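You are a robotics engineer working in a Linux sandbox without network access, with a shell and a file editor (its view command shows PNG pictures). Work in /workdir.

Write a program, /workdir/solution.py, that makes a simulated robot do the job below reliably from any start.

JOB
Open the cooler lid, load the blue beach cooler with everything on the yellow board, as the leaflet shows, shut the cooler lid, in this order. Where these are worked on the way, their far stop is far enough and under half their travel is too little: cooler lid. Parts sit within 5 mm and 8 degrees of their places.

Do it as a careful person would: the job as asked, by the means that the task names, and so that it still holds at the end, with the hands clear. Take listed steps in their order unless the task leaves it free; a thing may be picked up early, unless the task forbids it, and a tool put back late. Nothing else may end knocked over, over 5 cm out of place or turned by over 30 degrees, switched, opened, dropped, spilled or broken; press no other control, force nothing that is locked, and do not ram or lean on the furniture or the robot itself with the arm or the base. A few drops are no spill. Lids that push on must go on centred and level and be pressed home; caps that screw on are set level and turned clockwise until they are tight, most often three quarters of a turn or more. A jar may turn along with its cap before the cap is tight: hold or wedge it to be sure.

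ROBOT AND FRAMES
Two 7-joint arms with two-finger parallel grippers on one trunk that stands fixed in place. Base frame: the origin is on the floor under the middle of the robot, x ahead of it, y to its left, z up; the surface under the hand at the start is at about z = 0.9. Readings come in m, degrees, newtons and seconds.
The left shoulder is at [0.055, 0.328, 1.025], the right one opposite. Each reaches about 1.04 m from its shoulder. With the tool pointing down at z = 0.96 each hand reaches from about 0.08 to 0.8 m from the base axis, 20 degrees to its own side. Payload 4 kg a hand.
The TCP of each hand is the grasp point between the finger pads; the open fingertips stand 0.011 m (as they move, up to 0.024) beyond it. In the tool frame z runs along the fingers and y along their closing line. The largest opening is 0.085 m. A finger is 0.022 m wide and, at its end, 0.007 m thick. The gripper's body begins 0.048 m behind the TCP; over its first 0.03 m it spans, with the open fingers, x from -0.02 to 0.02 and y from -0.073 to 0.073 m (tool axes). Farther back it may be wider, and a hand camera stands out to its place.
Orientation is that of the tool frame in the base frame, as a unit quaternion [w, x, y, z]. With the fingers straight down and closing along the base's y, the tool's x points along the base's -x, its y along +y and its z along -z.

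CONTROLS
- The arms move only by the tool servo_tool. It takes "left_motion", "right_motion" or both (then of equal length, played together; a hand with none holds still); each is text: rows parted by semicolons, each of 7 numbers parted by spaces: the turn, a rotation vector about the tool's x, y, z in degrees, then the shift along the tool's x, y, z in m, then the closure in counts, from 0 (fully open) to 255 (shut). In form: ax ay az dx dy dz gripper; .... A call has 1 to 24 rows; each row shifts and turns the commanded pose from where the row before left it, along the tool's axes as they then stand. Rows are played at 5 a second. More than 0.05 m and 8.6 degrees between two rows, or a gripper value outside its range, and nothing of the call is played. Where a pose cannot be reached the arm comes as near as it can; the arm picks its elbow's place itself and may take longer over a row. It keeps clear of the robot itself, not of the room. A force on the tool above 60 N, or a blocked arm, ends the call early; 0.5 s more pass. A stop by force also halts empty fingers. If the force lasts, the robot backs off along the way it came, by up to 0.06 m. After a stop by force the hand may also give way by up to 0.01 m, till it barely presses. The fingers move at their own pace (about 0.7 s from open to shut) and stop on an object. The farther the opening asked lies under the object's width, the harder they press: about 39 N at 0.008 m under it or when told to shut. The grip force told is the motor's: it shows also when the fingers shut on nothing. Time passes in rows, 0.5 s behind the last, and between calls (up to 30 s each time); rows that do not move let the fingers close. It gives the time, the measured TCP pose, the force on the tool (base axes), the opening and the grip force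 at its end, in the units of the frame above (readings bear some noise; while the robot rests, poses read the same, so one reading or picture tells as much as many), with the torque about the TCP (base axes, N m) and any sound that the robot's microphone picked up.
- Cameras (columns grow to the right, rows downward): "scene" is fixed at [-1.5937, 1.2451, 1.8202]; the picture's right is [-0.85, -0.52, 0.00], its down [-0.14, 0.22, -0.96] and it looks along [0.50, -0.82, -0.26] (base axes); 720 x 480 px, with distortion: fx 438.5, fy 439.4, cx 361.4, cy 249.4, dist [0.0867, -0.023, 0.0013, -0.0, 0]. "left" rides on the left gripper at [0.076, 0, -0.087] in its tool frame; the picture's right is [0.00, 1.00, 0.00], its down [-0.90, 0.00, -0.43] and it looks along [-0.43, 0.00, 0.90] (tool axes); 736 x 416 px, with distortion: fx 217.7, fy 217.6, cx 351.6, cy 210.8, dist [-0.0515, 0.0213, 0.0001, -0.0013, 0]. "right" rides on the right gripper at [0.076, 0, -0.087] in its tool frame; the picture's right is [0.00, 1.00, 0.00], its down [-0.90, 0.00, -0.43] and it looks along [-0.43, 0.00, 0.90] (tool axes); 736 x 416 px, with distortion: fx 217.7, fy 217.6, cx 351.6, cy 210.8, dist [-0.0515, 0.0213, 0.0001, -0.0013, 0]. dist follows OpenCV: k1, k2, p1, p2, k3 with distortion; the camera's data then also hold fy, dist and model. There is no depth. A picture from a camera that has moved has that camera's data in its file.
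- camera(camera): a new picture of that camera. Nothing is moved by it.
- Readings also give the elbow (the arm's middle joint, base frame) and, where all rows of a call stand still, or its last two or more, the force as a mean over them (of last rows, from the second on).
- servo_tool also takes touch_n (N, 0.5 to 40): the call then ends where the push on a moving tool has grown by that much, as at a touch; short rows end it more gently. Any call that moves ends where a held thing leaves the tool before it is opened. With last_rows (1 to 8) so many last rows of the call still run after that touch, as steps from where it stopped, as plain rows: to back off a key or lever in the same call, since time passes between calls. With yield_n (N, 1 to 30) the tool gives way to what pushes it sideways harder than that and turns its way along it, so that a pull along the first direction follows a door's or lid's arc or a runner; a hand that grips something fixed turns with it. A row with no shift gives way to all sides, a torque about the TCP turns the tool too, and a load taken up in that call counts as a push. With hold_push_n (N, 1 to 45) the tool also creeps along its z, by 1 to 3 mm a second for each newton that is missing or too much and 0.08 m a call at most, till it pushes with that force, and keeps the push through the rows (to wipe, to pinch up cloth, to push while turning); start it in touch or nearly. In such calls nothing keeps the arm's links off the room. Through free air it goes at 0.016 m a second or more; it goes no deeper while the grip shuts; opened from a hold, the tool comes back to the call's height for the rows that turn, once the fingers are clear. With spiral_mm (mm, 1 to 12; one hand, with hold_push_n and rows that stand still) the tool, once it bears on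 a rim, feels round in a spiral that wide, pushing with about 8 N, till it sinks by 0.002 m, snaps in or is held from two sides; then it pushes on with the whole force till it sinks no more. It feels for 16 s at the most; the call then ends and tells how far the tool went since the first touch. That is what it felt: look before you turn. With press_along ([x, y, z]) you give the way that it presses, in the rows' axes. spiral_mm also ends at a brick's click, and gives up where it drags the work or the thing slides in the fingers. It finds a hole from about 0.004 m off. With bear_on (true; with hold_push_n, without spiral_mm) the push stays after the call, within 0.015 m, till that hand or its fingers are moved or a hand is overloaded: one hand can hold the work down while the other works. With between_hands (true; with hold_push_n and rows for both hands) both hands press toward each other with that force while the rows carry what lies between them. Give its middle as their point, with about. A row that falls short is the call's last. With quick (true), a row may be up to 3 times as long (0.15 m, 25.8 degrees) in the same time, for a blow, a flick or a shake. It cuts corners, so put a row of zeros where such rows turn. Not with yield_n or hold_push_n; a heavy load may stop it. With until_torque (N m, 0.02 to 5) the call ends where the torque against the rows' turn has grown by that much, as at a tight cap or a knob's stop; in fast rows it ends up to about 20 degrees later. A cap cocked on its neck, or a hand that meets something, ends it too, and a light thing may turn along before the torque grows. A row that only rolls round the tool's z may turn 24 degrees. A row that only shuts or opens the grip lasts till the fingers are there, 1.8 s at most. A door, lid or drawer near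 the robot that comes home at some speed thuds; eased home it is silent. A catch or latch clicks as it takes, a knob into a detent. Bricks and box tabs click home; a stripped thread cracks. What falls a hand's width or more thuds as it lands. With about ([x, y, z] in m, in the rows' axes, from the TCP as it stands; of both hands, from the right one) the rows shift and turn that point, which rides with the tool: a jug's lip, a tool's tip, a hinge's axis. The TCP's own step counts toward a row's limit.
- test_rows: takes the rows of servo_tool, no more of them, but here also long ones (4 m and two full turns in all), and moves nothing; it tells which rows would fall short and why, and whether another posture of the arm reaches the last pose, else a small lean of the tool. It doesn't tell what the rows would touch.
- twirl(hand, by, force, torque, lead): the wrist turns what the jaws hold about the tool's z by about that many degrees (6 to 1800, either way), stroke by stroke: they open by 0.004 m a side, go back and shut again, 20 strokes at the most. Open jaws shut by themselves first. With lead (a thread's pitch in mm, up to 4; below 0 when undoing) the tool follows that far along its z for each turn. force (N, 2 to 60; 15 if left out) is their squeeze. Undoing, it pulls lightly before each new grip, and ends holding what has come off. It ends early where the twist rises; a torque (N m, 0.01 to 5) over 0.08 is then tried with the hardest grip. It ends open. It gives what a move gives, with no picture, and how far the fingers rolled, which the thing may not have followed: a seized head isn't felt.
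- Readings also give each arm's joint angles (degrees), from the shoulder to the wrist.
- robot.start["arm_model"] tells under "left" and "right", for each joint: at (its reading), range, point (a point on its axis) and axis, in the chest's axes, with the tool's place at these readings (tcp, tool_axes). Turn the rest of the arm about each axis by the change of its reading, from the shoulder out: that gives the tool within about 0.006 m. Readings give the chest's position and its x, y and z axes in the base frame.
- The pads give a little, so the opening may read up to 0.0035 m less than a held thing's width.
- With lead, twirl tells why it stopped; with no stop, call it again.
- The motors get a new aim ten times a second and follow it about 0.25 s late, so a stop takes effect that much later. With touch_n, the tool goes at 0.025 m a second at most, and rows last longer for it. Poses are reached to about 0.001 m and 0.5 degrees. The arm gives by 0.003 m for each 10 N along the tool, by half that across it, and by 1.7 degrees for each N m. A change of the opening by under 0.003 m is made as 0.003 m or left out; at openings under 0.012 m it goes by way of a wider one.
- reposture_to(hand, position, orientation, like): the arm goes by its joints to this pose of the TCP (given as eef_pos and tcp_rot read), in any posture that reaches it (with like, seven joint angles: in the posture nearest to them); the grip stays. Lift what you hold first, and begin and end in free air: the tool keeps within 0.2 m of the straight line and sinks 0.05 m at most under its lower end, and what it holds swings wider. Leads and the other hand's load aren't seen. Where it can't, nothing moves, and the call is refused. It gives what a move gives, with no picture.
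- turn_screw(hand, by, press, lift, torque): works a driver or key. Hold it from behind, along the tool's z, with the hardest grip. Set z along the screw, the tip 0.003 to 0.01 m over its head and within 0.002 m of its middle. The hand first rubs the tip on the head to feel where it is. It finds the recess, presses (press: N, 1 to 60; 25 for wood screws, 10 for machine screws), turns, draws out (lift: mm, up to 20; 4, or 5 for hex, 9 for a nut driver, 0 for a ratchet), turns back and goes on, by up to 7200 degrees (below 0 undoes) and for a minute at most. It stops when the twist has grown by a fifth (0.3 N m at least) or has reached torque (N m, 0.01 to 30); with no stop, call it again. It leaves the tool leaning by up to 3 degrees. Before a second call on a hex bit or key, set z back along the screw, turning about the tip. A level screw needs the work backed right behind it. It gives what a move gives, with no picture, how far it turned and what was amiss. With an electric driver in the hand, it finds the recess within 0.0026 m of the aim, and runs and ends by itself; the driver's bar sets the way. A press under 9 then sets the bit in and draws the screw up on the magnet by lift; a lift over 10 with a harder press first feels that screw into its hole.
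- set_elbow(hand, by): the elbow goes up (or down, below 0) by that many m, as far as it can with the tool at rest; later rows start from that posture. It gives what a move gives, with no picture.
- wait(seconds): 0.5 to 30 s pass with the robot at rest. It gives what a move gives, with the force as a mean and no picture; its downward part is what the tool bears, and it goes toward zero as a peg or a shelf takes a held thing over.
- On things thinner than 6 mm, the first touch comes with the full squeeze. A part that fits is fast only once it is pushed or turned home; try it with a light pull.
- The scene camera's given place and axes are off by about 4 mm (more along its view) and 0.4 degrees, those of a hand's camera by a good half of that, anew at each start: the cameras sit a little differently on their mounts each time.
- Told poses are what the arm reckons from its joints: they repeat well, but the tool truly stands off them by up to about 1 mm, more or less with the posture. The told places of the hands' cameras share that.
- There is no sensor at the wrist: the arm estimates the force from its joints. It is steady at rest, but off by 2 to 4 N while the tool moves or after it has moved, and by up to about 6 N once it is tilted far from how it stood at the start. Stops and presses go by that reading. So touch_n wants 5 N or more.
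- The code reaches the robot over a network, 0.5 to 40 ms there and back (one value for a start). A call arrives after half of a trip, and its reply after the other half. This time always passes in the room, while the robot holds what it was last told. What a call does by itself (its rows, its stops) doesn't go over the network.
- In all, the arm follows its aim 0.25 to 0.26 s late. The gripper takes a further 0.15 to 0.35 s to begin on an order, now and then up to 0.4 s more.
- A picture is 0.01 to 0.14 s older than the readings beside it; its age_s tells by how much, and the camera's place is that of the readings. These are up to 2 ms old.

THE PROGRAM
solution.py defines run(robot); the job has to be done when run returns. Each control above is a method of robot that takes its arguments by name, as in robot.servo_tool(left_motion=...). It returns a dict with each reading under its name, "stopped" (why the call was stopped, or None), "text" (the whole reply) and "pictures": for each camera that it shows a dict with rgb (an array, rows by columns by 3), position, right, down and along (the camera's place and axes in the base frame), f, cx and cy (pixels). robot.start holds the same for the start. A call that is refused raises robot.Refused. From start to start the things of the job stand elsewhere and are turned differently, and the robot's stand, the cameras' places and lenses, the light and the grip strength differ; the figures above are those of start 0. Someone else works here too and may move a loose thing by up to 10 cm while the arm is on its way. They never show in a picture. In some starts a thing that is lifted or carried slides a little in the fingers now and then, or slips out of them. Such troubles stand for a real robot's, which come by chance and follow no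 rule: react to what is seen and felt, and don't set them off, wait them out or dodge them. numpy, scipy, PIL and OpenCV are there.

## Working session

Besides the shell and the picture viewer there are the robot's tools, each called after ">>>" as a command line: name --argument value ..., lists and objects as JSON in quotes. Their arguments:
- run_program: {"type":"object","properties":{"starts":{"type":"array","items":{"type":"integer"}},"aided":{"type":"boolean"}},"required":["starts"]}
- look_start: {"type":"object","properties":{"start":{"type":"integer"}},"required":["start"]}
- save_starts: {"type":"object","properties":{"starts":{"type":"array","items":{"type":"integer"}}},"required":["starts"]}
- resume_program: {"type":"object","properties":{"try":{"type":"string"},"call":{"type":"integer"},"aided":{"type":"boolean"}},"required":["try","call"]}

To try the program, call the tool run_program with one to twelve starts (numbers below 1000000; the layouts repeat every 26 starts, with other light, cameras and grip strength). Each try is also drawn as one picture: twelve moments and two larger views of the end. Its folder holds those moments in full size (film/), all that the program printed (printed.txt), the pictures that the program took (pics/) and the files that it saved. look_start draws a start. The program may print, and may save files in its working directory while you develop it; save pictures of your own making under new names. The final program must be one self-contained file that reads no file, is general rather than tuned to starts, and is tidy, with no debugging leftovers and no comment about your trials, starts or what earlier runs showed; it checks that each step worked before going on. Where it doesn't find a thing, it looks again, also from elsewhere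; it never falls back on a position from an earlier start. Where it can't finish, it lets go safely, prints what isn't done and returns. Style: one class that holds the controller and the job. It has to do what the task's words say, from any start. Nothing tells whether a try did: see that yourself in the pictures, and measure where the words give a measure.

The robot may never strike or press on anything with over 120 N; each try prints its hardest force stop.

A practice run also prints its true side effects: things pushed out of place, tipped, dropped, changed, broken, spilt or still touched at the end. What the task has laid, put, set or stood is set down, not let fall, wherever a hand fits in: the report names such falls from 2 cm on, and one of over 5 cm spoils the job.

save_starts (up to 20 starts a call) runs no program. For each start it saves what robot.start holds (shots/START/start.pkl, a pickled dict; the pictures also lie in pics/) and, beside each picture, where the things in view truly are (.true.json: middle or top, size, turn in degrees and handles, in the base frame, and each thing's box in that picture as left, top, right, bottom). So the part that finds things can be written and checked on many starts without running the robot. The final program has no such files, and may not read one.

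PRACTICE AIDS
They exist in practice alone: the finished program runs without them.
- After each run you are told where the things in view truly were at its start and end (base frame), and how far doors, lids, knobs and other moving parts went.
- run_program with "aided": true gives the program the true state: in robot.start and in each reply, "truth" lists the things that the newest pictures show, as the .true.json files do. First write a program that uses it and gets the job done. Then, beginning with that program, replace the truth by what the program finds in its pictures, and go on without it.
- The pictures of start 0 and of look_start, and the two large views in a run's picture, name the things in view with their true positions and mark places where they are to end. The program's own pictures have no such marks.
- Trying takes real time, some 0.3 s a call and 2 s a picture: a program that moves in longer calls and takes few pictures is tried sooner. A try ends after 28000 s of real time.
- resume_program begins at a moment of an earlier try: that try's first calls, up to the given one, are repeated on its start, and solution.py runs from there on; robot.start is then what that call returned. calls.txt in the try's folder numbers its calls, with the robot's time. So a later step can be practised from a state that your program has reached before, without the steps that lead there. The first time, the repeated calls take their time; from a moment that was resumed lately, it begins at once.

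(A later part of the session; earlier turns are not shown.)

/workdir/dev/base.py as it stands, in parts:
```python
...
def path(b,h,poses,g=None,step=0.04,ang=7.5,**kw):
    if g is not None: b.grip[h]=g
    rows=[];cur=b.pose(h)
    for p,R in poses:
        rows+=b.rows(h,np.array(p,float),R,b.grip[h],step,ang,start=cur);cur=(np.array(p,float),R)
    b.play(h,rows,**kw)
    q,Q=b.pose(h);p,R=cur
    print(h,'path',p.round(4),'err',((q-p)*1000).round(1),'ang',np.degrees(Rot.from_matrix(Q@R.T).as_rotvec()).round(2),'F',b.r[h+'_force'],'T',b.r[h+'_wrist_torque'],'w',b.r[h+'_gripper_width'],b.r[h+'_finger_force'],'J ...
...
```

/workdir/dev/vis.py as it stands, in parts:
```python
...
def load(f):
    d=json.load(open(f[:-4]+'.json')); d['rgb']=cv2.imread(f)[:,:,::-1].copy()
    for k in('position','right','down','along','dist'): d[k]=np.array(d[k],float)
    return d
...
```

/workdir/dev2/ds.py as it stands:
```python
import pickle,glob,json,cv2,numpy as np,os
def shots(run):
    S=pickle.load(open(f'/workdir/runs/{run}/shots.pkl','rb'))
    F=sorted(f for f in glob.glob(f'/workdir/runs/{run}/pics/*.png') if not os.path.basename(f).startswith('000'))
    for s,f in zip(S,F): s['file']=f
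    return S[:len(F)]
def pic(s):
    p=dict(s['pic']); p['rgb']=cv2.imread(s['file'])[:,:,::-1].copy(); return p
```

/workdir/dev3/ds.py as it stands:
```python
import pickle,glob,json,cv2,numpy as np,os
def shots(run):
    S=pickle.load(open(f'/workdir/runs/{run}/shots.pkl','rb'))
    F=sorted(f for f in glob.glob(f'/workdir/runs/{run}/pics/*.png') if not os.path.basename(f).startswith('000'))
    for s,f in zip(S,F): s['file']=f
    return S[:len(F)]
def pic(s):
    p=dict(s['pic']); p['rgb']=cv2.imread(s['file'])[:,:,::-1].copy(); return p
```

>>> run_program --starts '[2,4,5,8,9,10,11,12,13,15]' --aided true

```text
start 2: the program ran to its end; ended at 580 s after 362 calls; force stops 0; side effects: none; picture: runs/018_start2/film.png
truly, at the start (base frame, m): cooler lid middle [0.603, -0.105, 1.078], turned to -0.0 degrees (shut 0.0, open 108.0); cooler insert middle [0.333, -0.017, 0.973], turned -91.0 degrees; warming stone middle [0.335, 0.163, 0.965], turned -91.0 degrees; warming stone middle [0.331, -0.197, 0.965], turned -91.0 degrees; yellow tortilla pack middle [0.33, -0.272, 0.965], turned -91.0 degrees; blue tortilla pack middle [0.337, 0.318, 0.965], turned -91.0 degrees; red tortilla pack middle [0.329, -0.352, 0.965], turned -91.0 degrees; green tortilla pack middle [0.336, 0.238, 0.965], turned -91.0 degrees; dial thermometer middle [0.385, -0.404, 0.928], turned 98.0 degrees; table marker middle [0.317, 0.385, 0.918], turned 13.0 degrees; dial middle [0.54, 0.44, 0.948], turned to 0.0 degrees (shut 0.0, open 355.0); kitchen timer middle [0.54, 0.44, 0.917], turned -100.0 degrees; cooler handle middle [0.507, -0.105, 1.0], turned to 112.0 degrees (shut 112.0, open 0.0); tortilla middle [0.565, 0.2, 0.906], its own corners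 [[0.618, 0.155, 0.906], [0.61, 0.253, 0.906], [0.511, 0.245, 0.906], [0.52, 0.146, 0.906]], 100% lying open; white plate middle [0.565, 0.2, 0.91], turned -90.0 degrees; press lever middle [0.659, -0.359, 0.939], turned to 183.0 degrees (shut 0.0, open 183.0)
truly, at the end (base frame, m): cooler lid middle [0.758, -0.103, 1.166], turned to 108.0 degrees (shut 0.0, open 108.0); cooler insert middle [0.604, -0.103, 0.979], turned -90.0 degrees; warming stone middle [0.603, 0.008, 0.991], turned -90.0 degrees; yellow tortilla pack middle [0.603, -0.024, 0.991], turned -90.0 degrees; blue tortilla pack middle [0.604, -0.069, 0.991], turned -90.0 degrees; red tortilla pack middle [0.603, -0.137, 0.991], turned -90.0 degrees; dial thermometer middle [0.652, -0.103, 1.002], turned 110.0 degrees; table marker middle [0.317, 0.385, 0.918], turned 13.0 degrees; yellow parts board middle [0.333, -0.017, 0.922], turned -91.0 degrees; cooler handle middle [0.508, -0.103, 1.0], turned to 112.0 degrees (shut 112.0, open 0.0); beach cooler middle [0.606, -0.103, 0.982], turned -90.0 degrees; middle drawer middle [0.369, -0.218, 0.754], slid to 0.0 (shut 0.0, open 0.38); tortilla middle [0.565, 0.2, 0.906], its own corners [[0.618, 0.155, 0.906], [0.61, 0.253, 0.906], [0.511, 0.245, 0.906], [0.52, 0.146, 0.906]], 100% lying open; white plate middle [0.565, 0.2, 0.91], turned -90.0 degrees; left drawer middle [0.369, 0.255, 0.754], slid to 0.0 (shut 0.0, open 0.38); dial middle [0.54, 0.44, 0.948], turned to 0.0 degrees (shut 0.0, open 355.0)
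truly, parts that move: cooler lid turns from 0 (shut) to 108 (open) degrees: -0 at the start, -0 to 108 on the way, 108 at the end; dial turns from 0 (shut) to 355 (open) degrees: 0 at the start, 0 to 0 on the way, 0 at the end; cooler handle turns from 112 (shut) to 0 (open) degrees: 112 at the start, 112 to 112 on the way, 112 at the end; press lever turns from 0 (shut) to 183 (open) degrees: 183 at the start, 183 to 183 on the way, 183 at the end; middle drawer slides from 0 (shut) to 380 (open) mm: 0 at the start, 0 to 0 on the way, 0 at the end; left drawer slides from 0 (shut) to 380 (open) mm: 0 at the start, 0 to 0 on the way, 0 at the end; right drawer slides from 0 (shut) to 380 (open) mm: 0 at the start, 0 to 0 on the way, 0 at the end
303 OFF thermometer held [ -65.    5. -150.] 0
314 OFF thermometer put down [ -13. -480.   -0.] 0
352 OFF thermometer put down [ 5.  0. -0.] 0
417 OFF marker held [   1.    0. -150.] 0
428 OFF marker put down [-16. 307.  -0.] 0
465 OFF marker held [   1.   -1. -150.] 0
474 OFF marker put down [-16. 307.  -0.] 0
510 OFF marker held [   1.    0. -150.] 0
521 OFF marker put down [-16. 307.  -0.] 0
556 OFF marker held [   1.    0. -149.] 0
567 OFF marker put down [-16. 307.  -0.] 0
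FAIL 579.9 UnboundLocalError("cannot access local variable 'seen' where [] [572, 505, 468]

start 4: the program ran to its end; ended at 326 s after 204 calls; force stops 0; side effects: none; picture: runs/018_start4/film.png
truly, at the start (base frame, m): cooler lid middle [0.653, -0.205, 1.078], turned to -0.0 degrees (shut 0.0, open 108.0); cooler insert middle [0.379, -0.138, 0.973], turned -90.0 degrees; warming stone middle [0.378, 0.042, 0.965], turned -90.0 degrees; warming stone middle [0.38, -0.318, 0.965], turned -90.0 degrees; yellow tortilla pack middle [0.38, -0.393, 0.965], turned -90.0 degrees; blue tortilla pack middle [0.377, 0.197, 0.965], turned -90.0 degrees; red tortilla pack middle [0.38, -0.473, 0.965], turned -90.0 degrees; green tortilla pack middle [0.378, 0.117, 0.965], turned -90.0 degrees; dial thermometer middle [0.467, -0.466, 0.928], turned -175.0 degrees; table marker middle [0.286, 0.166, 0.918], turned 35.0 degrees; cooler handle middle [0.557, -0.205, 1.0], turned to 112.0 degrees (shut 112.0, open 0.0); dial middle [0.59, 0.34, 0.948], turned to 0.0 degrees (shut 0.0, open 355.0); yellow parts board middle [0.379, -0.138, 0.922], turned -90.0 degrees; kitchen timer middle [0.59, 0.34, 0.917], turned -100.0 degrees; beach cooler middle [0.655, -0.205, 0.982], turned -90.0 degrees; middle drawer middle [0.419, -0.318, 0.754], slid to 0.0 (shut 0.0, open 0.38)
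truly, at the end (base frame, m): cooler lid middle [0.816, -0.205, 1.166], turned to 108.0 degrees (shut 0.0, open 108.0); cooler insert middle [0.662, -0.205, 0.979], turned -90.0 degrees; warming stone middle [0.662, -0.096, 0.991], turned -90.0 degrees; warming stone middle [0.661, -0.314, 0.991], turned -90.0 degrees; yellow tortilla pack middle [0.661, -0.127, 0.991], turned -90.0 degrees; blue tortilla pack middle [0.663, -0.17, 0.991], turned -90.0 degrees; green tortilla pack middle [0.662, -0.283, 0.991], turned -90.0 degrees; dial thermometer middle [0.373, -0.135, 0.941], turned -9.0 degrees; table marker middle [0.286, 0.166, 0.918], turned 35.0 degrees; yellow parts board middle [0.379, -0.138, 0.922], turned -90.0 degrees; cooler handle middle [0.566, -0.206, 1.0], turned to 112.0 degrees (shut 112.0, open 0.0); beach cooler middle [0.664, -0.205, 0.982], turned -90.0 degrees; tortilla middle [0.615, 0.1, 0.906], its own corners [[0.668, 0.055, 0.906], [0.66, 0.153, 0.906], [0.561, 0.145, 0.906], [0.57, 0.046, 0.906]], 100% lying open; white plate middle [0.615, 0.1, 0.91], turned -90.0 degrees; left drawer middle [0.419, 0.155, 0.754], slid to 0.0 (shut 0.0, open 0.38); middle drawer middle [0.419, -0.318, 0.754], slid to 0.0 (shut 0.0, open 0.38)
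truly, parts that move: cooler lid turns from 0 (shut) to 108 (open) degrees: -0 at the start, -0 to 108 on the way, 108 at the end; cooler handle turns from 112 (shut) to 0 (open) degrees: 112 at the start, 112 to 112 on the way, 112 at the end; dial turns from 0 (shut) to 355 (open) degrees: 0 at the start, 0 to 0 on the way, 0 at the end; middle drawer slides from 0 (shut) to 380 (open) mm: 0 at the start, 0 to 0 on the way, 0 at the end; press lever turns from 0 (shut) to 183 (open) degrees: 183 at the start, 183 to 183 on the way, 183 at the end; left drawer slides from 0 (shut) to 380 (open) mm: 0 at the start, 0 to 0 on the way, 0 at the end
292 OFF thermometer held [ 0.  0. -1.] 3
304 OFF thermometer put down [-3.  1. -0.] 0
FAIL 326.2 Trouble("the right hand did not get where it was sent: ght_f ['stopped in row 4 (right hand): the held thing left the tool; the commanded pose is now the measured one'] [572, 504, 473, 113]

start 5: the program ran to its end; ended at 405 s after 261 calls; force stops 0; side effects: none; picture: runs/018_start5/film.png
truly, at the start (base frame, m): cooler lid middle [0.653, -0.055, 1.078], turned to -0.0 degrees (shut 0.0, open 108.0); cooler insert middle [0.395, -0.018, 0.973], turned 88.0 degrees; warming stone middle [0.383, 0.177, 0.965], turned -90.0 degrees; warming stone middle [0.38, -0.183, 0.965], turned -90.0 degrees; yellow tortilla pack middle [0.38, -0.258, 0.965], turned -90.0 degrees; blue tortilla pack middle [0.384, 0.332, 0.965], turned -90.0 degrees; red tortilla pack middle [0.379, -0.338, 0.965], turned -90.0 degrees; green tortilla pack middle [0.383, 0.252, 0.965], turned -90.0 degrees; dial thermometer middle [0.434, -0.411, 0.928], turned 15.0 degrees; table marker middle [0.318, 0.419, 0.918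], turned 135.0 degrees; dial middle [0.59, 0.49, 0.948], turned to 0.0 degrees (shut 0.0, open 355.0); tortilla middle [0.615, 0.25, 0.906], its own corners [[0.668, 0.205, 0.906], [0.66, 0.303, 0.906], [0.561, 0.295, 0.906], [0.57, 0.196, 0.906]], 100% lying open; white plate middle [0.615, 0.25, 0.91], turned -90.0 degrees; kitchen timer middle [0.59, 0.49, 0.917], turned -100.0 degrees; cooler handle middle [0.557, -0.055, 1.0], turned to 112.0 degrees (shut 112.0, open 0.0); left drawer middle [0.419, 0.305, 0.754], slid to 0.0 (shut 0.0, open 0.38)
truly, at the end (base frame, m): cooler lid middle [0.818, -0.055, 1.166], turned to 108.0 degrees (shut 0.0, open 108.0); cooler insert middle [0.665, -0.055, 0.979], turned 90.0 degrees; warming stone middle [0.664, 0.055, 0.991], turned -90.0 degrees; yellow tortilla pack middle [0.663, 0.023, 0.991], turned -90.0 degrees; blue tortilla pack middle [0.661, -0.02, 0.991], turned -90.0 degrees; table marker middle [0.374, 0.12, 0.918], turned 10.0 degrees; yellow parts board middle [0.381, -0.003, 0.922], turned -90.0 degrees; cooler handle middle [0.568, -0.058, 1.0], turned to 112.0 degrees (shut 112.0, open 0.0); beach cooler middle [0.666, -0.057, 0.982], turned -89.0 degrees; tortilla middle [0.615, 0.25, 0.906], its own corners [[0.668, 0.205, 0.906], [0.66, 0.303, 0.906], [0.561, 0.295, 0.906], [0.57, 0.196, 0.906]], 100% lying open; white plate middle [0.615, 0.25, 0.91], turned -90.0 degrees
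truly, parts that move: cooler lid turns from 0 (shut) to 108 (open) degrees: -0 at the start, -0 to 108 on the way, 108 at the end; dial turns from 0 (shut) to 355 (open) degrees: 0 at the start, 0 to 0 on the way, 0 at the end; cooler handle turns from 112 (shut) to 0 (open) degrees: 112 at the start, 112 to 112 on the way, 112 at the end; left drawer slides from 0 (shut) to 380 (open) mm: 0 at the start, 0 to 0 on the way, 0 at the end; press lever turns from 0 (shut) to 183 (open) degrees: 183 at the start, 183 to 183 on the way, 183 at the end; middle drawer slides from 0 (shut) to 380 (open) mm: 0 at the start, 0 to 0 on the way, 0 at the end; right drawer slides from 0 (shut) to 380 (open) mm: 0 at the start, 0 to 0 on the way, 0 at the end
141 OFF right stone hover [ 2.  0. -3.] 0
216 OFF blue pack hover [-2.  0. -4.] 3
314 OFF thermometer put down [ 8.  2. -0.] 0
FAIL 404.7 Trouble("the right hand did not get where it was sent:  24.7 ['stopped in row 5 (right hand): the held thing left the tool; the commanded pose is now the measured one'] [572, 505, 473, 113]

start 8: the program ran to its end; ended at 105 s after 55 calls; force stops 0; side effects: none; picture: runs/018_start8/film.png
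truly, at the start (base frame, m): cooler lid middle [0.653, -0.205, 1.078], turned to -0.0 degrees (shut 0.0, open 108.0); cooler insert middle [0.383, -0.144, 0.973], turned -89.0 degrees; warming stone middle [0.379, 0.036, 0.965], turned -89.0 degrees; warming stone middle [0.387, -0.324, 0.965], turned -89.0 degrees; yellow tortilla pack middle [0.389, -0.399, 0.965], turned -89.0 degrees; blue tortilla pack middle [0.376, 0.19, 0.965], turned -89.0 degrees; red tortilla pack middle [0.391, -0.479, 0.965], turned -89.0 degrees; green tortilla pack middle [0.378, 0.11, 0.965], turned -89.0 degrees; dial thermometer middle [0.38, -0.581, 0.928], turned -60.0 degrees; table marker middle [0.463, 0.293, 0.918], turned 14.0 degrees; cooler handle middle [0.557, -0.205, 1.0], turned to 112.0 degrees (shut 112.0, open 0.0); dial middle [0.59, 0.34, 0.948], turned to 0.0 degrees (shut 0.0, open 355.0); yellow parts board middle [0.383, -0.144, 0.922], turned -89.0 degrees; kitchen timer middle [0.59, 0.34, 0.917], turned -100.0 degrees; beach cooler middle [0.655, -0.205, 0.982], turned -90.0 degrees; middle drawer middle [0.419, -0.318, 0.754], slid to 0.0 (shut 0.0, open 0.38)
truly, at the end (base frame, m): cooler lid middle [0.807, -0.206, 1.166], turned to 108.0 degrees (shut 0.0, open 108.0); cooler insert middle [0.656, -0.205, 0.979], turned -90.0 degrees; warming stone middle [0.379, 0.036, 0.965], turned -89.0 degrees; warming stone middle [0.387, -0.324, 0.965], turned -89.0 degrees; yellow tortilla pack middle [0.389, -0.399, 0.965], turned -89.0 degrees; blue tortilla pack middle [0.376, 0.19, 0.965], turned -89.0 degrees; red tortilla pack middle [0.391, -0.479, 0.965], turned -89.0 degrees; green tortilla pack middle [0.378, 0.11, 0.965], turned -89.0 degrees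; table marker middle [0.463, 0.293, 0.918], turned 14.0 degrees; yellow parts board middle [0.383, -0.144, 0.922], turned -89.0 degrees; tortilla middle [0.615, 0.1, 0.906], its own corners [[0.668, 0.055, 0.906], [0.66, 0.153, 0.906], [0.561, 0.145, 0.906], [0.57, 0.046, 0.906]], 100% lying open; white plate middle [0.615, 0.1, 0.91], turned -90.0 degrees; cooler handle middle [0.558, -0.205, 1.0], turned to 112.0 degrees (shut 112.0, open 0.0); left drawer middle [0.419, 0.155, 0.754], slid to 0.0 (shut 0.0, open 0.38); beach cooler middle [0.655, -0.205, 0.982], turned -90.0 degrees; dial middle [0.59, 0.34, 0.948], turned to 0.0 degrees (shut 0.0, open 355.0)
truly, parts that move: cooler lid turns from 0 (shut) to 108 (open) degrees: -0 at the start, -0 to 108 on the way, 108 at the end; cooler handle turns from 112 (shut) to 0 (open) degrees: 112 at the start, 112 to 112 on the way, 112 at the end; dial turns from 0 (shut) to 355 (open) degrees: 0 at the start, 0 to 0 on the way, 0 at the end; middle drawer slides from 0 (shut) to 380 (open) mm: 0 at the start, 0 to 0 on the way, 0 at the end; press lever turns from 0 (shut) to 183 (open) degrees: 183 at the start, 183 to 183 on the way, 183 at the end; left drawer slides from 0 (shut) to 380 (open) mm: 0 at the start, 0 to 0 on the way, 0 at the end
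FAIL 104.7 Trouble("the right hand did not get where it was sent: right ['stopped in row 5 (right hand): the held thing left the tool; the commanded pose is now the measured one'] [572, 500, 298, 255, 113]

start 9: the program ran to its end; ended at 477 s after 323 calls; force stops 0; side effects: none; picture: runs/018_start9/film.png
truly, at the start (base frame, m): cooler lid middle [0.703, -0.255, 1.078], turned to -0.0 degrees (shut 0.0, open 108.0); cooler insert middle [0.416, -0.183, 0.973], turned 95.0 degrees; warming stone middle [0.436, 0.012, 0.965], turned -90.0 degrees; warming stone middle [0.433, -0.348, 0.965], turned -90.0 degrees; yellow tortilla pack middle [0.433, -0.423, 0.965], turned -90.0 degrees; blue tortilla pack middle [0.437, 0.167, 0.965], turned -90.0 degrees; red tortilla pack middle [0.432, -0.503, 0.965], turned -90.0 degrees; green tortilla pack middle [0.436, 0.087, 0.965], turned -90.0 degrees; table marker middle [0.355, 0.265, 0.918], turned -75.0 degrees; cooler handle middle [0.607, -0.255, 1.0], turned to 112.0 degrees (shut 112.0, open 0.0); yellow parts board middle [0.434, -0.168, 0.922], turned -90.0 degrees; dial middle [0.64, 0.29, 0.948], turned to 0.0 degrees (shut 0.0, open 355.0); kitchen timer middle [0.64, 0.29, 0.917], turned -100.0 degrees; beach cooler middle [0.705, -0.255, 0.982], turned -90.0 degrees; middle drawer middle [0.469, -0.368, 0.754], slid to 0.0 (shut 0.0, open 0.38)
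truly, at the end (base frame, m): cooler lid middle [0.701, -0.254, 1.078], turned to -0.0 degrees (shut 0.0, open 108.0); warming stone middle [0.699, -0.364, 0.991], turned -91.0 degrees; yellow tortilla pack middle [0.703, -0.176, 0.991], turned -91.0 degrees; blue tortilla pack middle [0.703, -0.222, 0.991], turned -91.0 degrees; dial thermometer middle [0.751, -0.256, 1.002], turned 100.0 degrees; table marker middle [0.655, -0.254, 1.009], turned 91.0 degrees; cooler handle middle [0.604, -0.254, 1.0], turned to 112.0 degrees (shut 112.0, open 0.0); yellow parts board middle [0.434, -0.168, 0.922], turned -90.0 degrees; beach cooler middle [0.702, -0.254, 0.982], turned -90.0 degrees; middle drawer middle [0.469, -0.368, 0.754], slid to 0.0 (shut 0.0, open 0.38); press lever middle [0.759, -0.509, 0.939], turned to 183.0 degrees (shut 0.0, open 183.0); tortilla middle [0.665, 0.05, 0.906], its own corners [[0.718, 0.005, 0.906], [0.71, 0.103, 0.906], [0.611, 0.095, 0.906], [0.62, -0.004, 0.906]], 100% lying open; white plate middle [0.665, 0.05, 0.91], turned -90.0 degrees
truly, parts that move: cooler lid turns from 0 (shut) to 108 (open) degrees: -0 at the start, -0 to 108 on the way, -0 at the end; cooler handle turns from 112 (shut) to 0 (open) degrees: 112 at the start, 112 to 112 on the way, 112 at the end; dial turns from 0 (shut) to 355 (open) degrees: 0 at the start, 0 to 0 on the way, 0 at the end; middle drawer slides from 0 (shut) to 380 (open) mm: 0 at the start, 0 to 0 on the way, 0 at the end; press lever turns from 0 (shut) to 183 (open) degrees: 183 at the start, 183 to 183 on the way, 183 at the end; left drawer slides from 0 (shut) to 380 (open) mm: 0 at the start, 0 to 0 on the way, 0 at the end; kitchen scale tare button slides from 0 (shut)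 to 2 (open) mm: -0 at the start, -0 to -0 on the way, -0 at the end; right drawer slides from 0 (shut) to 380 (open) mm: 0 at the start, 0 to 0 on the way, 0 at the end
128 OFF right stone held [-0.  0. -4.] 0
133 OFF right stone hover [ 1.  0. -4.] 1
373 MOVED laid marker
437 OFF marker high [ 2. -1. -2.] 2
439 OFF marker hover [ 2. -1. -3.] 2
442 OFF marker in [ 2.  0. -3.] 2
done 477.3

start 10: the program ran to its end; ended at 450 s after 290 calls; force stops 0; side effects: none; picture: runs/018_start10/film.png
truly, at the start (base frame, m): cooler lid middle [0.603, -0.205, 1.078], turned to -0.0 degrees (shut 0.0, open 108.0); cooler insert middle [0.341, -0.147, 0.973], turned -90.0 degrees; warming stone middle [0.342, 0.033, 0.965], turned -90.0 degrees; warming stone middle [0.339, -0.327, 0.965], turned -90.0 degrees; yellow tortilla pack middle [0.339, -0.402, 0.965], turned -90.0 degrees; blue tortilla pack middle [0.343, 0.188, 0.965], turned -90.0 degrees; red tortilla pack middle [0.338, -0.482, 0.965], turned -90.0 degrees; green tortilla pack middle [0.343, 0.108, 0.965], turned -90.0 degrees; dial thermometer middle [0.387, -0.559, 0.928], turned -62.0 degrees; table marker middle [0.42, 0.225, 0.918], turned -163.0 degrees; cooler handle middle [0.507, -0.205, 1.0], turned to 112.0 degrees (shut 112.0, open 0.0); dial middle [0.54, 0.34, 0.948], turned to 0.0 degrees (shut 0.0, open 355.0); kitchen timer middle [0.54, 0.34, 0.917], turned -100.0 degrees; yellow parts board middle [0.341, -0.147, 0.922], turned -90.0 degrees; beach cooler middle [0.605, -0.205, 0.982], turned -90.0 degrees; press lever middle [0.659, -0.459, 0.939], turned to 183.0 degrees (shut 0.0, open 183.0)
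truly, at the end (base frame, m): cooler lid middle [0.599, -0.203, 1.078], turned to -0.0 degrees (shut 0.0, open 108.0); warming stone middle [0.601, -0.096, 0.991], turned -90.0 degrees; yellow tortilla pack middle [0.598, -0.127, 0.991], turned -90.0 degrees; table marker middle [0.551, -0.206, 1.009], turned 90.0 degrees; cooler handle middle [0.503, -0.203, 1.0], turned to 112.0 degrees (shut 112.0, open 0.0); yellow parts board middle [0.341, -0.147, 0.922], turned -90.0 degrees; beach cooler middle [0.6, -0.203, 0.982], turned -90.0 degrees; middle drawer middle [0.369, -0.318, 0.754], slid to 0.0 (shut 0.0, open 0.38); press lever middle [0.659, -0.459, 0.939], turned to 183.0 degrees (shut 0.0, open 183.0); tortilla middle [0.565, 0.1, 0.906], its own corners [[0.618, 0.055, 0.906], [0.61, 0.153, 0.906], [0.511, 0.145, 0.906], [0.52, 0.046, 0.906]], 100% lying open; white plate middle [0.565, 0.1, 0.91], turned -90.0 degrees
truly, parts that move: cooler lid turns from 0 (shut) to 108 (open) degrees: -0 at the start, -0 to 108 on the way, -0 at the end; cooler handle turns from 112 (shut) to 0 (open) degrees: 112 at the start, 112 to 112 on the way, 112 at the end; dial turns from 0 (shut) to 355 (open) degrees: 0 at the start, 0 to 0 on the way, 0 at the end; press lever turns from 0 (shut) to 183 (open) degrees: 183 at the start, 183 to 183 on the way, 183 at the end; middle drawer slides from 0 (shut) to 380 (open) mm: 0 at the start, 0 to 0 on the way, 0 at the end; left drawer slides from 0 (shut) to 380 (open) mm: 0 at the start, 0 to 0 on the way, 0 at the end; kitchen scale tare button slides from 0 (shut) to 2 (open) mm: -0 at the start, -0 to -0 on the way, -0 at the end; right drawer slides from 0 (shut) to 380 (open) mm: 0 at the start, 0 to 0 on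 the way, 0 at the end
done 450.3

start 11: the program ran to its end; ended at 463 s after 294 calls; force stops 0; side effects: none; picture: runs/018_start11/film.png
truly, at the start (base frame, m): cooler lid middle [0.603, -0.105, 1.078], turned to -0.0 degrees (shut 0.0, open 108.0); cooler insert middle [0.332, -0.055, 0.973], turned -90.0 degrees; warming stone middle [0.332, 0.125, 0.965], turned -90.0 degrees; warming stone middle [0.332, -0.235, 0.965], turned -90.0 degrees; yellow tortilla pack middle [0.332, -0.31, 0.965], turned -90.0 degrees; blue tortilla pack middle [0.332, 0.28, 0.965], turned -90.0 degrees; red tortilla pack middle [0.332, -0.39, 0.965], turned -90.0 degrees; green tortilla pack middle [0.332, 0.2, 0.965], turned -90.0 degrees; dial thermometer middle [0.414, -0.483, 0.928], turned 2.0 degrees; table marker middle [0.28, 0.378, 0.918], turned 78.0 degrees; dial middle [0.54, 0.44, 0.948], turned to 0.0 degrees (shut 0.0, open 355.0); kitchen timer middle [0.54, 0.44, 0.917], turned -100.0 degrees; cooler handle middle [0.507, -0.105, 1.0], turned to 112.0 degrees (shut 112.0, open 0.0); tortilla middle [0.565, 0.2, 0.906], its own corners [[0.618, 0.155, 0.906], [0.61, 0.253, 0.906], [0.511, 0.245, 0.906], [0.52, 0.146, 0.906]], 100% lying open; white plate middle [0.565, 0.2, 0.91], turned -90.0 degrees; press lever middle [0.659, -0.359, 0.939], turned to 183.0 degrees (shut 0.0, open 183.0)
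truly, at the end (base frame, m): cooler lid middle [0.604, -0.105, 1.078], turned to -0.0 degrees (shut 0.0, open 108.0); table marker middle [0.558, -0.107, 1.009], turned 92.0 degrees; cooler handle middle [0.508, -0.107, 1.0], turned to 112.0 degrees (shut 112.0, open 0.0); yellow parts board middle [0.332, -0.055, 0.922], turned -90.0 degrees; beach cooler middle [0.606, -0.105, 0.982], turned -89.0 degrees; press lever middle [0.659, -0.359, 0.939], turned to 183.0 degrees (shut 0.0, open 183.0); middle drawer middle [0.369, -0.218, 0.754], slid to 0.0 (shut 0.0, open 0.38); tortilla middle [0.565, 0.2, 0.906], its own corners [[0.618, 0.155, 0.906], [0.61, 0.253, 0.906], [0.511, 0.245, 0.906], [0.52, 0.146, 0.906]], 100% lying open; white plate middle [0.565, 0.2, 0.91], turned -90.0 degrees; dial middle [0.54, 0.44, 0.948], turned to 0.0 degrees (shut 0.0, open 355.0)
truly, parts that move: cooler lid turns from 0 (shut) to 108 (open) degrees: -0 at the start, -0 to 108 on the way, -0 at the end; dial turns from 0 (shut) to 355 (open) degrees: 0 at the start, 0 to 0 on the way, 0 at the end; cooler handle turns from 112 (shut) to 0 (open) degrees: 112 at the start, 112 to 112 on the way, 112 at the end; press lever turns from 0 (shut) to 183 (open) degrees: 183 at the start, 183 to 183 on the way, 183 at the end; middle drawer slides from 0 (shut) to 380 (open) mm: 0 at the start, 0 to 0 on the way, 0 at the end; left drawer slides from 0 (shut) to 380 (open) mm: 0 at the start, 0 to 0 on the way, 0 at the end; right drawer slides from 0 (shut) to 380 (open) mm: 0 at the start, 0 to 0 on the way, 0 at the end
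317 OFF thermometer put down [ 4.  0. -0.] 0
done 462.8

start 12: the program ran to its end; ended at 511 s after 327 calls; force stops 0; side effects: none; picture: runs/018_start12/film.png
truly, at the start (base frame, m): cooler lid middle [0.653, -0.155, 1.078], turned to -0.0 degrees (shut 0.0, open 108.0); cooler insert middle [0.38, -0.1, 0.973], turned -83.0 degrees; warming stone middle [0.388, 0.105, 0.965], turned -89.0 degrees; warming stone middle [0.391, -0.255, 0.965], turned -89.0 degrees; yellow tortilla pack middle [0.392, -0.33, 0.965], turned -89.0 degrees; blue tortilla pack middle [0.386, 0.26, 0.965], turned -89.0 degrees; red tortilla pack middle [0.392, -0.41, 0.965], turned -89.0 degrees; green tortilla pack middle [0.387, 0.18, 0.965], turned -89.0 degrees; dial thermometer middle [0.48, -0.403, 0.928], turned -5.0 degrees; table marker middle [0.47, 0.192, 0.918], turned 6.0 degrees; dial middle [0.59, 0.39, 0.948], turned to 0.0 degrees (shut 0.0, open 355.0); cooler handle middle [0.557, -0.155, 1.0], turned to 112.0 degrees (shut 112.0, open 0.0); kitchen timer middle [0.59, 0.39, 0.917], turned -100.0 degrees; yellow parts board middle [0.389, -0.075, 0.922], turned -89.0 degrees; beach cooler middle [0.655, -0.155, 0.982], turned -90.0 degrees; tortilla middle [0.615, 0.15, 0.906], its own corners [[0.668, 0.105, 0.906], [0.66, 0.203, 0.906], [0.561, 0.195, 0.906], [0.57, 0.096, 0.906]], 100% lying open
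truly, at the end (base frame, m): cooler lid middle [0.649, -0.156, 1.078], turned to -0.0 degrees (shut 0.0, open 108.0); warming stone middle [0.653, -0.045, 0.991], turned -91.0 degrees; yellow tortilla pack middle [0.649, -0.077, 0.991], turned -91.0 degrees; table marker middle [0.604, -0.155, 1.009], turned 88.0 degrees; cooler handle middle [0.553, -0.155, 1.0], turned to 112.0 degrees (shut 112.0, open 0.0); yellow parts board middle [0.389, -0.075, 0.922], turned -89.0 degrees; beach cooler middle [0.651, -0.156, 0.982], turned -90.0 degrees; middle drawer middle [0.419, -0.268, 0.754], slid to 0.0 (shut 0.0, open 0.38); press lever middle [0.709, -0.409, 0.939], turned to 183.0 degrees (shut 0.0, open 183.0); tortilla middle [0.615, 0.15, 0.906], its own corners [[0.668, 0.105, 0.906], [0.66, 0.203, 0.906], [0.561, 0.195, 0.906], [0.57, 0.096, 0.906]], 100% lying open; white plate middle [0.615, 0.15, 0.91], turned -90.0 degrees
truly, parts that move: cooler lid turns from 0 (shut) to 108 (open) degrees: -0 at the start, -0 to 108 on the way, -0 at the end; dial turns from 0 (shut) to 355 (open) degrees: 0 at the start, 0 to 0 on the way, 0 at the end; cooler handle turns from 112 (shut) to 0 (open) degrees: 112 at the start, 112 to 112 on the way, 112 at the end; middle drawer slides from 0 (shut) to 380 (open) mm: 0 at the start, 0 to 0 on the way, 0 at the end; press lever turns from 0 (shut) to 183 (open) degrees: 183 at the start, 183 to 183 on the way, 183 at the end; left drawer slides from 0 (shut) to 380 (open) mm: 0 at the start, 0 to 0 on the way, 0 at the end
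400 MOVED laid marker
done 511.4

start 13: the program ran to its end; ended at 489 s after 298 calls; force stops 0; side effects: none; picture: runs/018_start13/film.png
truly, at the start (base frame, m): cooler lid middle [0.603, -0.105, 1.078], turned to -0.0 degrees (shut 0.0, open 108.0); cooler insert middle [0.324, -0.047, 0.973], turned -90.0 degrees; warming stone middle [0.325, 0.133, 0.965], turned -90.0 degrees; warming stone middle [0.323, -0.227, 0.965], turned -90.0 degrees; yellow tortilla pack middle [0.323, -0.302, 0.965], turned -90.0 degrees; blue tortilla pack middle [0.326, 0.288, 0.965], turned -90.0 degrees; red tortilla pack middle [0.323, -0.382, 0.965], turned -90.0 degrees; green tortilla pack middle [0.325, 0.208, 0.965], turned -90.0 degrees; dial thermometer middle [0.37, -0.46, 0.928], turned 62.0 degrees; table marker middle [0.413, 0.363, 0.918], turned -124.0 degrees; dial middle [0.54, 0.44, 0.948], turned to 0.0 degrees (shut 0.0, open 355.0); kitchen timer middle [0.54, 0.44, 0.917], turned -100.0 degrees; cooler handle middle [0.507, -0.105, 1.0], turned to 112.0 degrees (shut 112.0, open 0.0); tortilla middle [0.565, 0.2, 0.906], its own corners [[0.618, 0.155, 0.906], [0.61, 0.253, 0.906], [0.511, 0.245, 0.906], [0.52, 0.146, 0.906]], 100% lying open; white plate middle [0.565, 0.2, 0.91], turned -90.0 degrees; press lever middle [0.659, -0.359, 0.939], turned to 183.0 degrees (shut 0.0, open 183.0)
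truly, at the end (base frame, m): cooler lid middle [0.6, -0.101, 1.078], turned to -0.0 degrees (shut 0.0, open 108.0); table marker middle [0.554, -0.1, 1.009], turned 89.0 degrees; cooler handle middle [0.504, -0.101, 1.0], turned to 112.0 degrees (shut 112.0, open 0.0); yellow parts board middle [0.324, -0.047, 0.922], turned -90.0 degrees; beach cooler middle [0.602, -0.101, 0.982], turned -90.0 degrees; middle drawer middle [0.369, -0.218, 0.754], slid to 0.0 (shut 0.0, open 0.38); press lever middle [0.659, -0.359, 0.939], turned to 183.0 degrees (shut 0.0, open 183.0); tortilla middle [0.565, 0.2, 0.906], its own corners [[0.618, 0.155, 0.906], [0.61, 0.253, 0.906], [0.511, 0.245, 0.906], [0.52, 0.146, 0.906]], 100% lying open; white plate middle [0.565, 0.2, 0.91], turned -90.0 degrees; dial middle [0.54, 0.44, 0.948], turned to 0.0 degrees (shut 0.0, open 355.0)
truly, parts that move: cooler lid turns from 0 (shut) to 108 (open) degrees: -0 at the start, -0 to 108 on the way, -0 at the end; dial turns from 0 (shut) to 355 (open) degrees: 0 at the start, 0 to 0 on the way, 0 at the end; cooler handle turns from 112 (shut) to 0 (open) degrees: 112 at the start, 112 to 112 on the way, 112 at the end; press lever turns from 0 (shut) to 183 (open) degrees: 183 at the start, 183 to 183 on the way, 183 at the end; middle drawer slides from 0 (shut) to 380 (open) mm: 0 at the start, 0 to 0 on the way, 0 at the end; left drawer slides from 0 (shut) to 380 (open) mm: 0 at the start, 0 to 0 on the way, 0 at the end; right drawer slides from 0 (shut) to 380 (open) mm: 0 at the start, 0 to 0 on the way, 0 at the end; kitchen scale tare button slides from 0 (shut) to 2 (open) mm: -0 at the start, -0 to -0 on the way, -0 at the end
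323 OFF thermometer put down [ 5.  3. -0.] 0
done 488.6

start 15: the program ran to its end; ended at 452 s after 293 calls; force stops 0; side effects: none; picture: runs/018_start15/film.png
truly, at the start (base frame, m): cooler lid middle [0.603, -0.205, 1.078], turned to -0.0 degrees (shut 0.0, open 108.0); cooler insert middle [0.343, -0.153, 0.973], turned -90.0 degrees; warming stone middle [0.343, 0.027, 0.965], turned -90.0 degrees; warming stone middle [0.342, -0.333, 0.965], turned -90.0 degrees; yellow tortilla pack middle [0.342, -0.408, 0.965], turned -90.0 degrees; blue tortilla pack middle [0.343, 0.182, 0.965], turned -90.0 degrees; red tortilla pack middle [0.342, -0.488, 0.965], turned -90.0 degrees; green tortilla pack middle [0.343, 0.102, 0.965], turned -90.0 degrees; dial thermometer middle [0.312, -0.532, 0.928], turned 96.0 degrees; table marker middle [0.309, 0.265, 0.918], turned -25.0 degrees; cooler handle middle [0.507, -0.205, 1.0], turned to 112.0 degrees (shut 112.0, open 0.0); dial middle [0.54, 0.34, 0.948], turned to 0.0 degrees (shut 0.0, open 355.0); kitchen timer middle [0.54, 0.34, 0.917], turned -100.0 degrees; yellow parts board middle [0.343, -0.153, 0.922], turned -90.0 degrees; beach cooler middle [0.605, -0.205, 0.982], turned -90.0 degrees; press lever middle [0.659, -0.459, 0.939], turned to 183.0 degrees (shut 0.0, open 183.0)
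truly, at the end (base frame, m): cooler lid middle [0.599, -0.211, 1.078], turned to -0.0 degrees (shut 0.0, open 108.0); warming stone middle [0.602, -0.104, 0.991], turned -90.0 degrees; yellow tortilla pack middle [0.602, -0.135, 0.991], turned -90.0 degrees; table marker middle [0.553, -0.214, 1.009], turned 90.0 degrees; cooler handle middle [0.503, -0.211, 1.0], turned to 112.0 degrees (shut 112.0, open 0.0); yellow parts board middle [0.343, -0.153, 0.922], turned -90.0 degrees; beach cooler middle [0.601, -0.211, 0.982], turned -90.0 degrees; middle drawer middle [0.369, -0.318, 0.754], slid to 0.0 (shut 0.0, open 0.38); press lever middle [0.659, -0.459, 0.939], turned to 183.0 degrees (shut 0.0, open 183.0); tortilla middle [0.565, 0.1, 0.906], its own corners [[0.618, 0.055, 0.906], [0.61, 0.153, 0.906], [0.511, 0.145, 0.906], [0.52, 0.046, 0.906]], 100% lying open; white plate middle [0.565, 0.1, 0.91], turned -90.0 degrees
truly, parts that move: cooler lid turns from 0 (shut) to 108 (open) degrees: -0 at the start, -0 to 108 on the way, -0 at the end; cooler handle turns from 112 (shut) to 0 (open) degrees: 112 at the start, 112 to 112 on the way, 112 at the end; dial turns from 0 (shut) to 355 (open) degrees: 0 at the start, 0 to 0 on the way, 0 at the end; press lever turns from 0 (shut) to 183 (open) degrees: 183 at the start, 183 to 183 on the way, 183 at the end; middle drawer slides from 0 (shut) to 380 (open) mm: 0 at the start, 0 to 0 on the way, 0 at the end; left drawer slides from 0 (shut) to 380 (open) mm: 0 at the start, 0 to 0 on the way, 0 at the end; right drawer slides from 0 (shut) to 380 (open) mm: 0 at the start, 0 to 0 on the way, 0 at the end; kitchen scale tare button slides from 0 (shut) to 2 (open) mm: -0 at the start, -0 to -0 on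 the way, -0 at the end
292 OFF thermometer put down [ 5.  0. -0.] 0
done 452.2
```

```bash
cd /workdir; for s in 4 5 8; do echo == $s; tail -5 runs/018_start$s/log.txt | cut -c1-230; done; echo == 2; grep -n -B4 -A3 "inhand thermometer held\|inhand marker held" runs/018_start2/log.txt | cut -c1-170 | sed -n '1,8p;18,26p'; grep "pin grasp" runs/018_start2/log.txt | uniq; echo; for s in 9 10 15; do grep " lid r" runs/018_start$s/log.txt | tail -2| cut -c1-170; done; grep -h "inhand marker \(hover\|left\)\|inhand thermometer \(hover\|left\)" runs/018*/log.txt | awk '{printf "%s | ", $0} NR%2==0 {print ""}' | sed 's/ *## inhand//g'
```

```text
== 4
 321.6 feel r [ 0.38  -0.077  0.935] e [ 0.3 -0.  -0.2] F [0.3, -0.9, 0.0] w 0.0484 0.0 J [  1  38   8 123 -72  76 162] 
       see thermometer laid grasp [([0.374, -0.037, 0.928], 8.0, 90)]
 323.5 grip r [ 0.38  -0.077  0.936] e [0. 0. 0.] F [1.5, -2.2, 0.3] w 0.0319 25.9 J [  1  37   8 124 -72  76 162] 
 324.9 move r [ 0.38  -0.077  0.966] e [ 0.7 -0.5 -0.1] F [-1.8, -0.7, -2.1] w 0.0319 25.7 J [  1  33   8 123 -70  77 156] 
 326.2 move r [ 0.381 -0.077  1.155] e [ -0.7  -0.8 -46.4] F [2.0, 1.3, -1.0] w 0.0 21.0 J [  2  15   8 113 -64  86 130] stopped in row 4 (right hand): the held thing left the tool; the commanded pose is now the measured one
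== 5
 400.0 feel r [0.384 0.053 0.933] e [ 0.1 -0.4  0.3] F [0.2, -0.6, -0.9] w 0.0465 0.1 J [ 32  40  24 121 -92  79 157] 
       see marker laid grasp [([0.379, 0.092, 0.918], 8.0, 90)]
 401.9 grip r [0.385 0.052 0.934] e [0. 0. 0.] F [0.8, -1.3, -0.1] w 0.03 30.6 J [ 32  40  24 121 -92  79 157] 
 403.2 move r [0.385 0.052 0.964] e [-0.3 -0.1 -0.9] F [1.1, -0.7, -1.0] w 0.03 30.5 J [ 34  36  25 120 -90  79 152] 
 404.7 move r [0.384 0.052 1.153] e [ 0.6  0.5 -1. ] F [-1.4, -1.5, 0.1] w 0.0 24.7 J [ 38  15  28 106 -76  79 117] stopped in row 5 (right hand): the held thing left the tool; the commanded pose is now the measured one heard: thu
== 8
       see left stone near [([0.379, 0.036, 0.965], -89.0, 0), ([0.387, -0.324, 0.965], -89.0, 0)]
  99.5 move r [0.379 0.025 1.062] e [ 0.2 -0.1 -0. ] F [2.3, 0.4, -0.3] w 0.0551 0.0 J [-10  21 -58  96  -4  54  49] 
 101.6 feel r [0.379 0.025 1.022] e [ 0.1  0.2 -0.6] F [0.8, 0.2, -0.7] w 0.0551 0.1 J [ -8  23 -56 101  -2  46  50] 
 102.9 grip r [0.379 0.025 1.022] e [0. 0. 0.] F [-1.1, 0.1, -0.3] w 0.0319 26.9 J [ -8  23 -56 101  -2  46  50] 
 104.7 move r [0.379 0.025 1.067] e [0.5 0.3 0. ] F [1.7, -1.2, -0.4] w 0.0 20.8 J [-10  20 -58  95  -4  54  49] stopped in row 5 (right hand): the held thing left the tool; the commanded pose is now the measured one
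== 2
213- 299.8 grip r [ 0.381 -0.402  0.944] e [0. 0. 0.] F [-1.1, 0.2, 0.6] w 0.0 26.6 J [-20  11  -8 116   1  54  20] 
214- 301.1 move r [ 0.381 -0.403  0.984] e [-1.2  0.5  0.1] F [-1.3, 0.6, -1.4] w 0.0 26.2 J [-20   7  -8 111   1  62  21] 
215- 302.4 move r [ 0.379 -0.403  1.094] e [0.6 0.7 0.3] F [-1.3, 0.2, 0.1] w 0.0 26.7 J [-20   2  -7  95   0  82  22] 
216- 303.1 move r [ 0.38  -0.402  1.094] e [ 0.1 -0.1 -0.4] F [-1.2, 0.2, 0.1] w 0.0 26.2 J [-20   3  -7  95   0  82  22] 
217:   ## inhand thermometer held [ -64.6    5.1 -150. ] 0
218-       see thermometer held [([0.32, -0.397, 0.928], 81.0, 90)]
219- 306.9 move r [0.332 0.087 1.084] e [ 1.5 -0.5 -1.7] F [-0.4, -0.2, 0.1] w 0.0 27.0 J [  46   28  -19   65    9   89 -147] 
220- 308.0 move r [0.332 0.087 0.969] e [-0.6  1.1  0.3] F [-1.6, -0.8, 0.0] w 0.0 26.9 J [  45   31  -20   82   11   69 -148] 
--
267-       see thermometer laid grasp [([0.338, 0.083, 0.928], 7.0, 90)]
268- 371.4 grip r [0.343 0.043 0.936] e [0. 0. 0.] F [3.2, 0.7, 1.5] w 0.0321 32.9 J [  6  37 -14 128 -91  56 163] 
269- 372.7 move r [0.343 0.043 0.966] e [-0.5 -0.1 -0.4] F [2.8, 1.0, -1.2] w 0.0321 32.1 J [  6  32 -14 128 -88  57 156] 
270- 374.4 move r [0.343 0.043 1.155] e [ 0.5 -0.9 -0.3] F [2.3, 0.9, -0.1] w 0.0321 32.1 J [  4   9 -14 112 -71  68 115] 
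271:   ## inhand thermometer held2 [-0.2 -0.  -0.3] 0
272-       see thermometer held2 [([0.338, 0.082, 1.147], 7.0, 90)]
273- 379.5 move r [ 0.644 -0.103  1.164] e [ 1.2  0.8 -1. ] F [0.0, -1.6, 0.0] w 0.0321 32.2 J [ 18  30 -16  51  20  79 149] 
274-   ## inhand thermometer high [-0.   0.1 -0.9] 0
   ## pin grasp -0.24 [0.008  0.0093] [ 0. -0. -1.] 21 -140
   ## pin grasp 0.66 [ 0.0026 -0.0001] [-0.29 -0.16 -0.94] -7 -133
   ## pin grasp 1.25 [ 0.002  -0.0041] [-0. -0. -1.] -91 -41

 472.6 lid r [ 0.583 -0.254  1.095] e [-1.5 -0.1 -0.7] F [-4.7, 1.3, 2.2] w 0.0799 18.1 J [ 91   4  82 121  40   9 -48] 
 473.3 lid r [ 0.583 -0.254  1.091] e [0.5 0.2 1. ] F [-6.0, 1.3, 3.1] w 0.0799 17.9 J [ 85   4  76 120  36   9 -45]  heard: click
 445.7 lid r [ 0.484 -0.203  1.099] e [-1.1  0.5  0.2] F [6.2, -1.2, -1.8] w 0.08 15.9 J [ 13  -8 -20 127  63  27 -84] 
 446.4 lid r [ 0.483 -0.203  1.095] e [-1.1  0.5 -0.8] F [4.1, -0.3, -0.5] w 0.08 16.7 J [ 13  -7 -20 128  65  27 -86]  heard: click
 447.7 lid r [ 0.485 -0.209  1.099] e [-1.2 -0.5 -0.9] F [-1.4, 1.0, 2.2] w 0.08 18.9 J [ 15  -8 -17 128  65  26 -84] 
 448.5 lid r [ 0.484 -0.209  1.095] e [-1.1 -0.5 -0.7] F [-7.7, -1.6, 4.6] w 0.08 18.9 J [ 15  -8 -16 128  64  26 -83]  heard: click
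 thermometer hover [-0.1 -0.2  0.1] 0 | thermometer left in [0. 0. 3.] 0 | 
 marker hover [ 0.4 -0.4  0.3] 0 | marker left in [0. 0. 5.] 2 | 
 thermometer hover [-0.5  0.7 -0.7] 1 | thermometer left in [0.  0.2 3. ] 0 | 
 marker hover [-0.3 -0.1 -0.1] 0 | marker left in [-1.  -0.2  5. ] 0 | 
 thermometer hover [-0.8  1.7 -1.6] 1 | thermometer left in [ 1. -1.  3.] 0 | 
 marker hover [-0.6  1.2 -1. ] 0 | marker left in [1. 0. 5.] 2 | 
 thermometer hover [1.5 0.8 1.1] 0 | thermometer left in [0. 0. 3.] 0 | 
 marker hover [0.7 0.8 1.6] 0 | marker left in [0. 0. 5.] 2 | 
 thermometer hover [-0.2 -2.  -0.6] 0 | thermometer left in [1. 0. 3.] 2 | 
 marker hover [-0.4 -1.1 -1.3] 1 | marker left in [1. 0. 5.] 0 | 
 thermometer hover [-0.3  0.6 -0.1] 0 | thermometer left in [0. 0. 3.] 2 | 
 thermometer hover [-1.   1.4 -2.1] 0 | thermometer left in [-0.  0.  3.] 0 | 
 thermometer hover [ 1.1 -0.6 -1. ] 2 | thermometer left in [ 0.  -0.2  3. ] 2 | 
 marker hover [ 1.9 -0.7 -3.1] 2 | marker left in [-0.  -0.8  5. ] 2 | 
```

```bash
cd /workdir; python3 -c "
import sys; sys.path.insert(0,'dev3')
from ds import *
S=shots('018_start10')
s=[s for s in S if s['tag']=='laid mid'][0]
s2=[s for s in S if s['tag']=='lid'][0]
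ims=[]
for q in (s,):
    im=cv2.imread(q['file'])[225:416,60:400]
    im=np.clip(255*(im/255.)**0.55,0,255).astype(np.uint8)
    im=cv2.resize(im,None,fx=5,fy=5,interpolation=cv2.INTER_CUBIC)
    for u in range(60,400,20):
        cv2.putText(im,str(u),((u-60)*5-10,12),0,0.4,(0,0,255),1)
        for v in range(240,416,20):
            cv2.circle(im,((u-60)*5+2,(v-225)*5+2),1,(0,0,255),-1)
    for v in range(240,416,20): cv2.putText(im,str(v),(0,(v-225)*5+5),0,0.4,(0,0,255),1)
    ims.append(im)
cv2.imwrite('v/a.png',np.vstack(ims)); print(s['pic'].keys(), s['pic']['f'],s['pic']['cx'],s['pic']['cy'],s['pic']['dist'])
import json
for S_ in (0,1,5,27,52):
  for h in ('left','right'):
    d=json.load(open(f'shots/{S_}/pics/000_{h}.json')); print(S_,h,d['f'],d['fy'],d['cx'],d['cy'],d['dist'])
"
```

```text
dict_keys(['position', 'right', 'down', 'along', 'f', 'cx', 'cy', 'fy', 'dist', 'model', 'age_s', 'rgb']) 217.7 351.6 210.8 [-0.0515  0.0213  0.0001 -0.0013  0.    ]
0 left 217.7 217.6 351.6 210.8 [-0.0515, 0.0213, 0.0001, -0.0013, 0]
0 right 217.7 217.6 351.6 210.8 [-0.0515, 0.0213, 0.0001, -0.0013, 0]
1 left 217.7 217.6 351.6 210.8 [-0.0515, 0.0213, 0.0001, -0.0013, 0]
1 right 217.7 217.6 351.6 210.8 [-0.0515, 0.0213, 0.0001, -0.0013, 0]
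5 left 217.7 217.6 351.6 210.8 [-0.0515, 0.0213, 0.0001, -0.0013, 0]
5 right 217.7 217.6 351.6 210.8 [-0.0515, 0.0213, 0.0001, -0.0013, 0]
27 left 217.7 217.6 351.6 210.8 [-0.0515, 0.0213, 0.0001, -0.0013, 0]
27 right 217.7 217.6 351.6 210.8 [-0.0515, 0.0213, 0.0001, -0.0013, 0]
52 left 217.7 217.6 351.6 210.8 [-0.0515, 0.0213, 0.0001, -0.0013, 0]
52 right 217.7 217.6 351.6 210.8 [-0.0515, 0.0213, 0.0001, -0.0013, 0]
```

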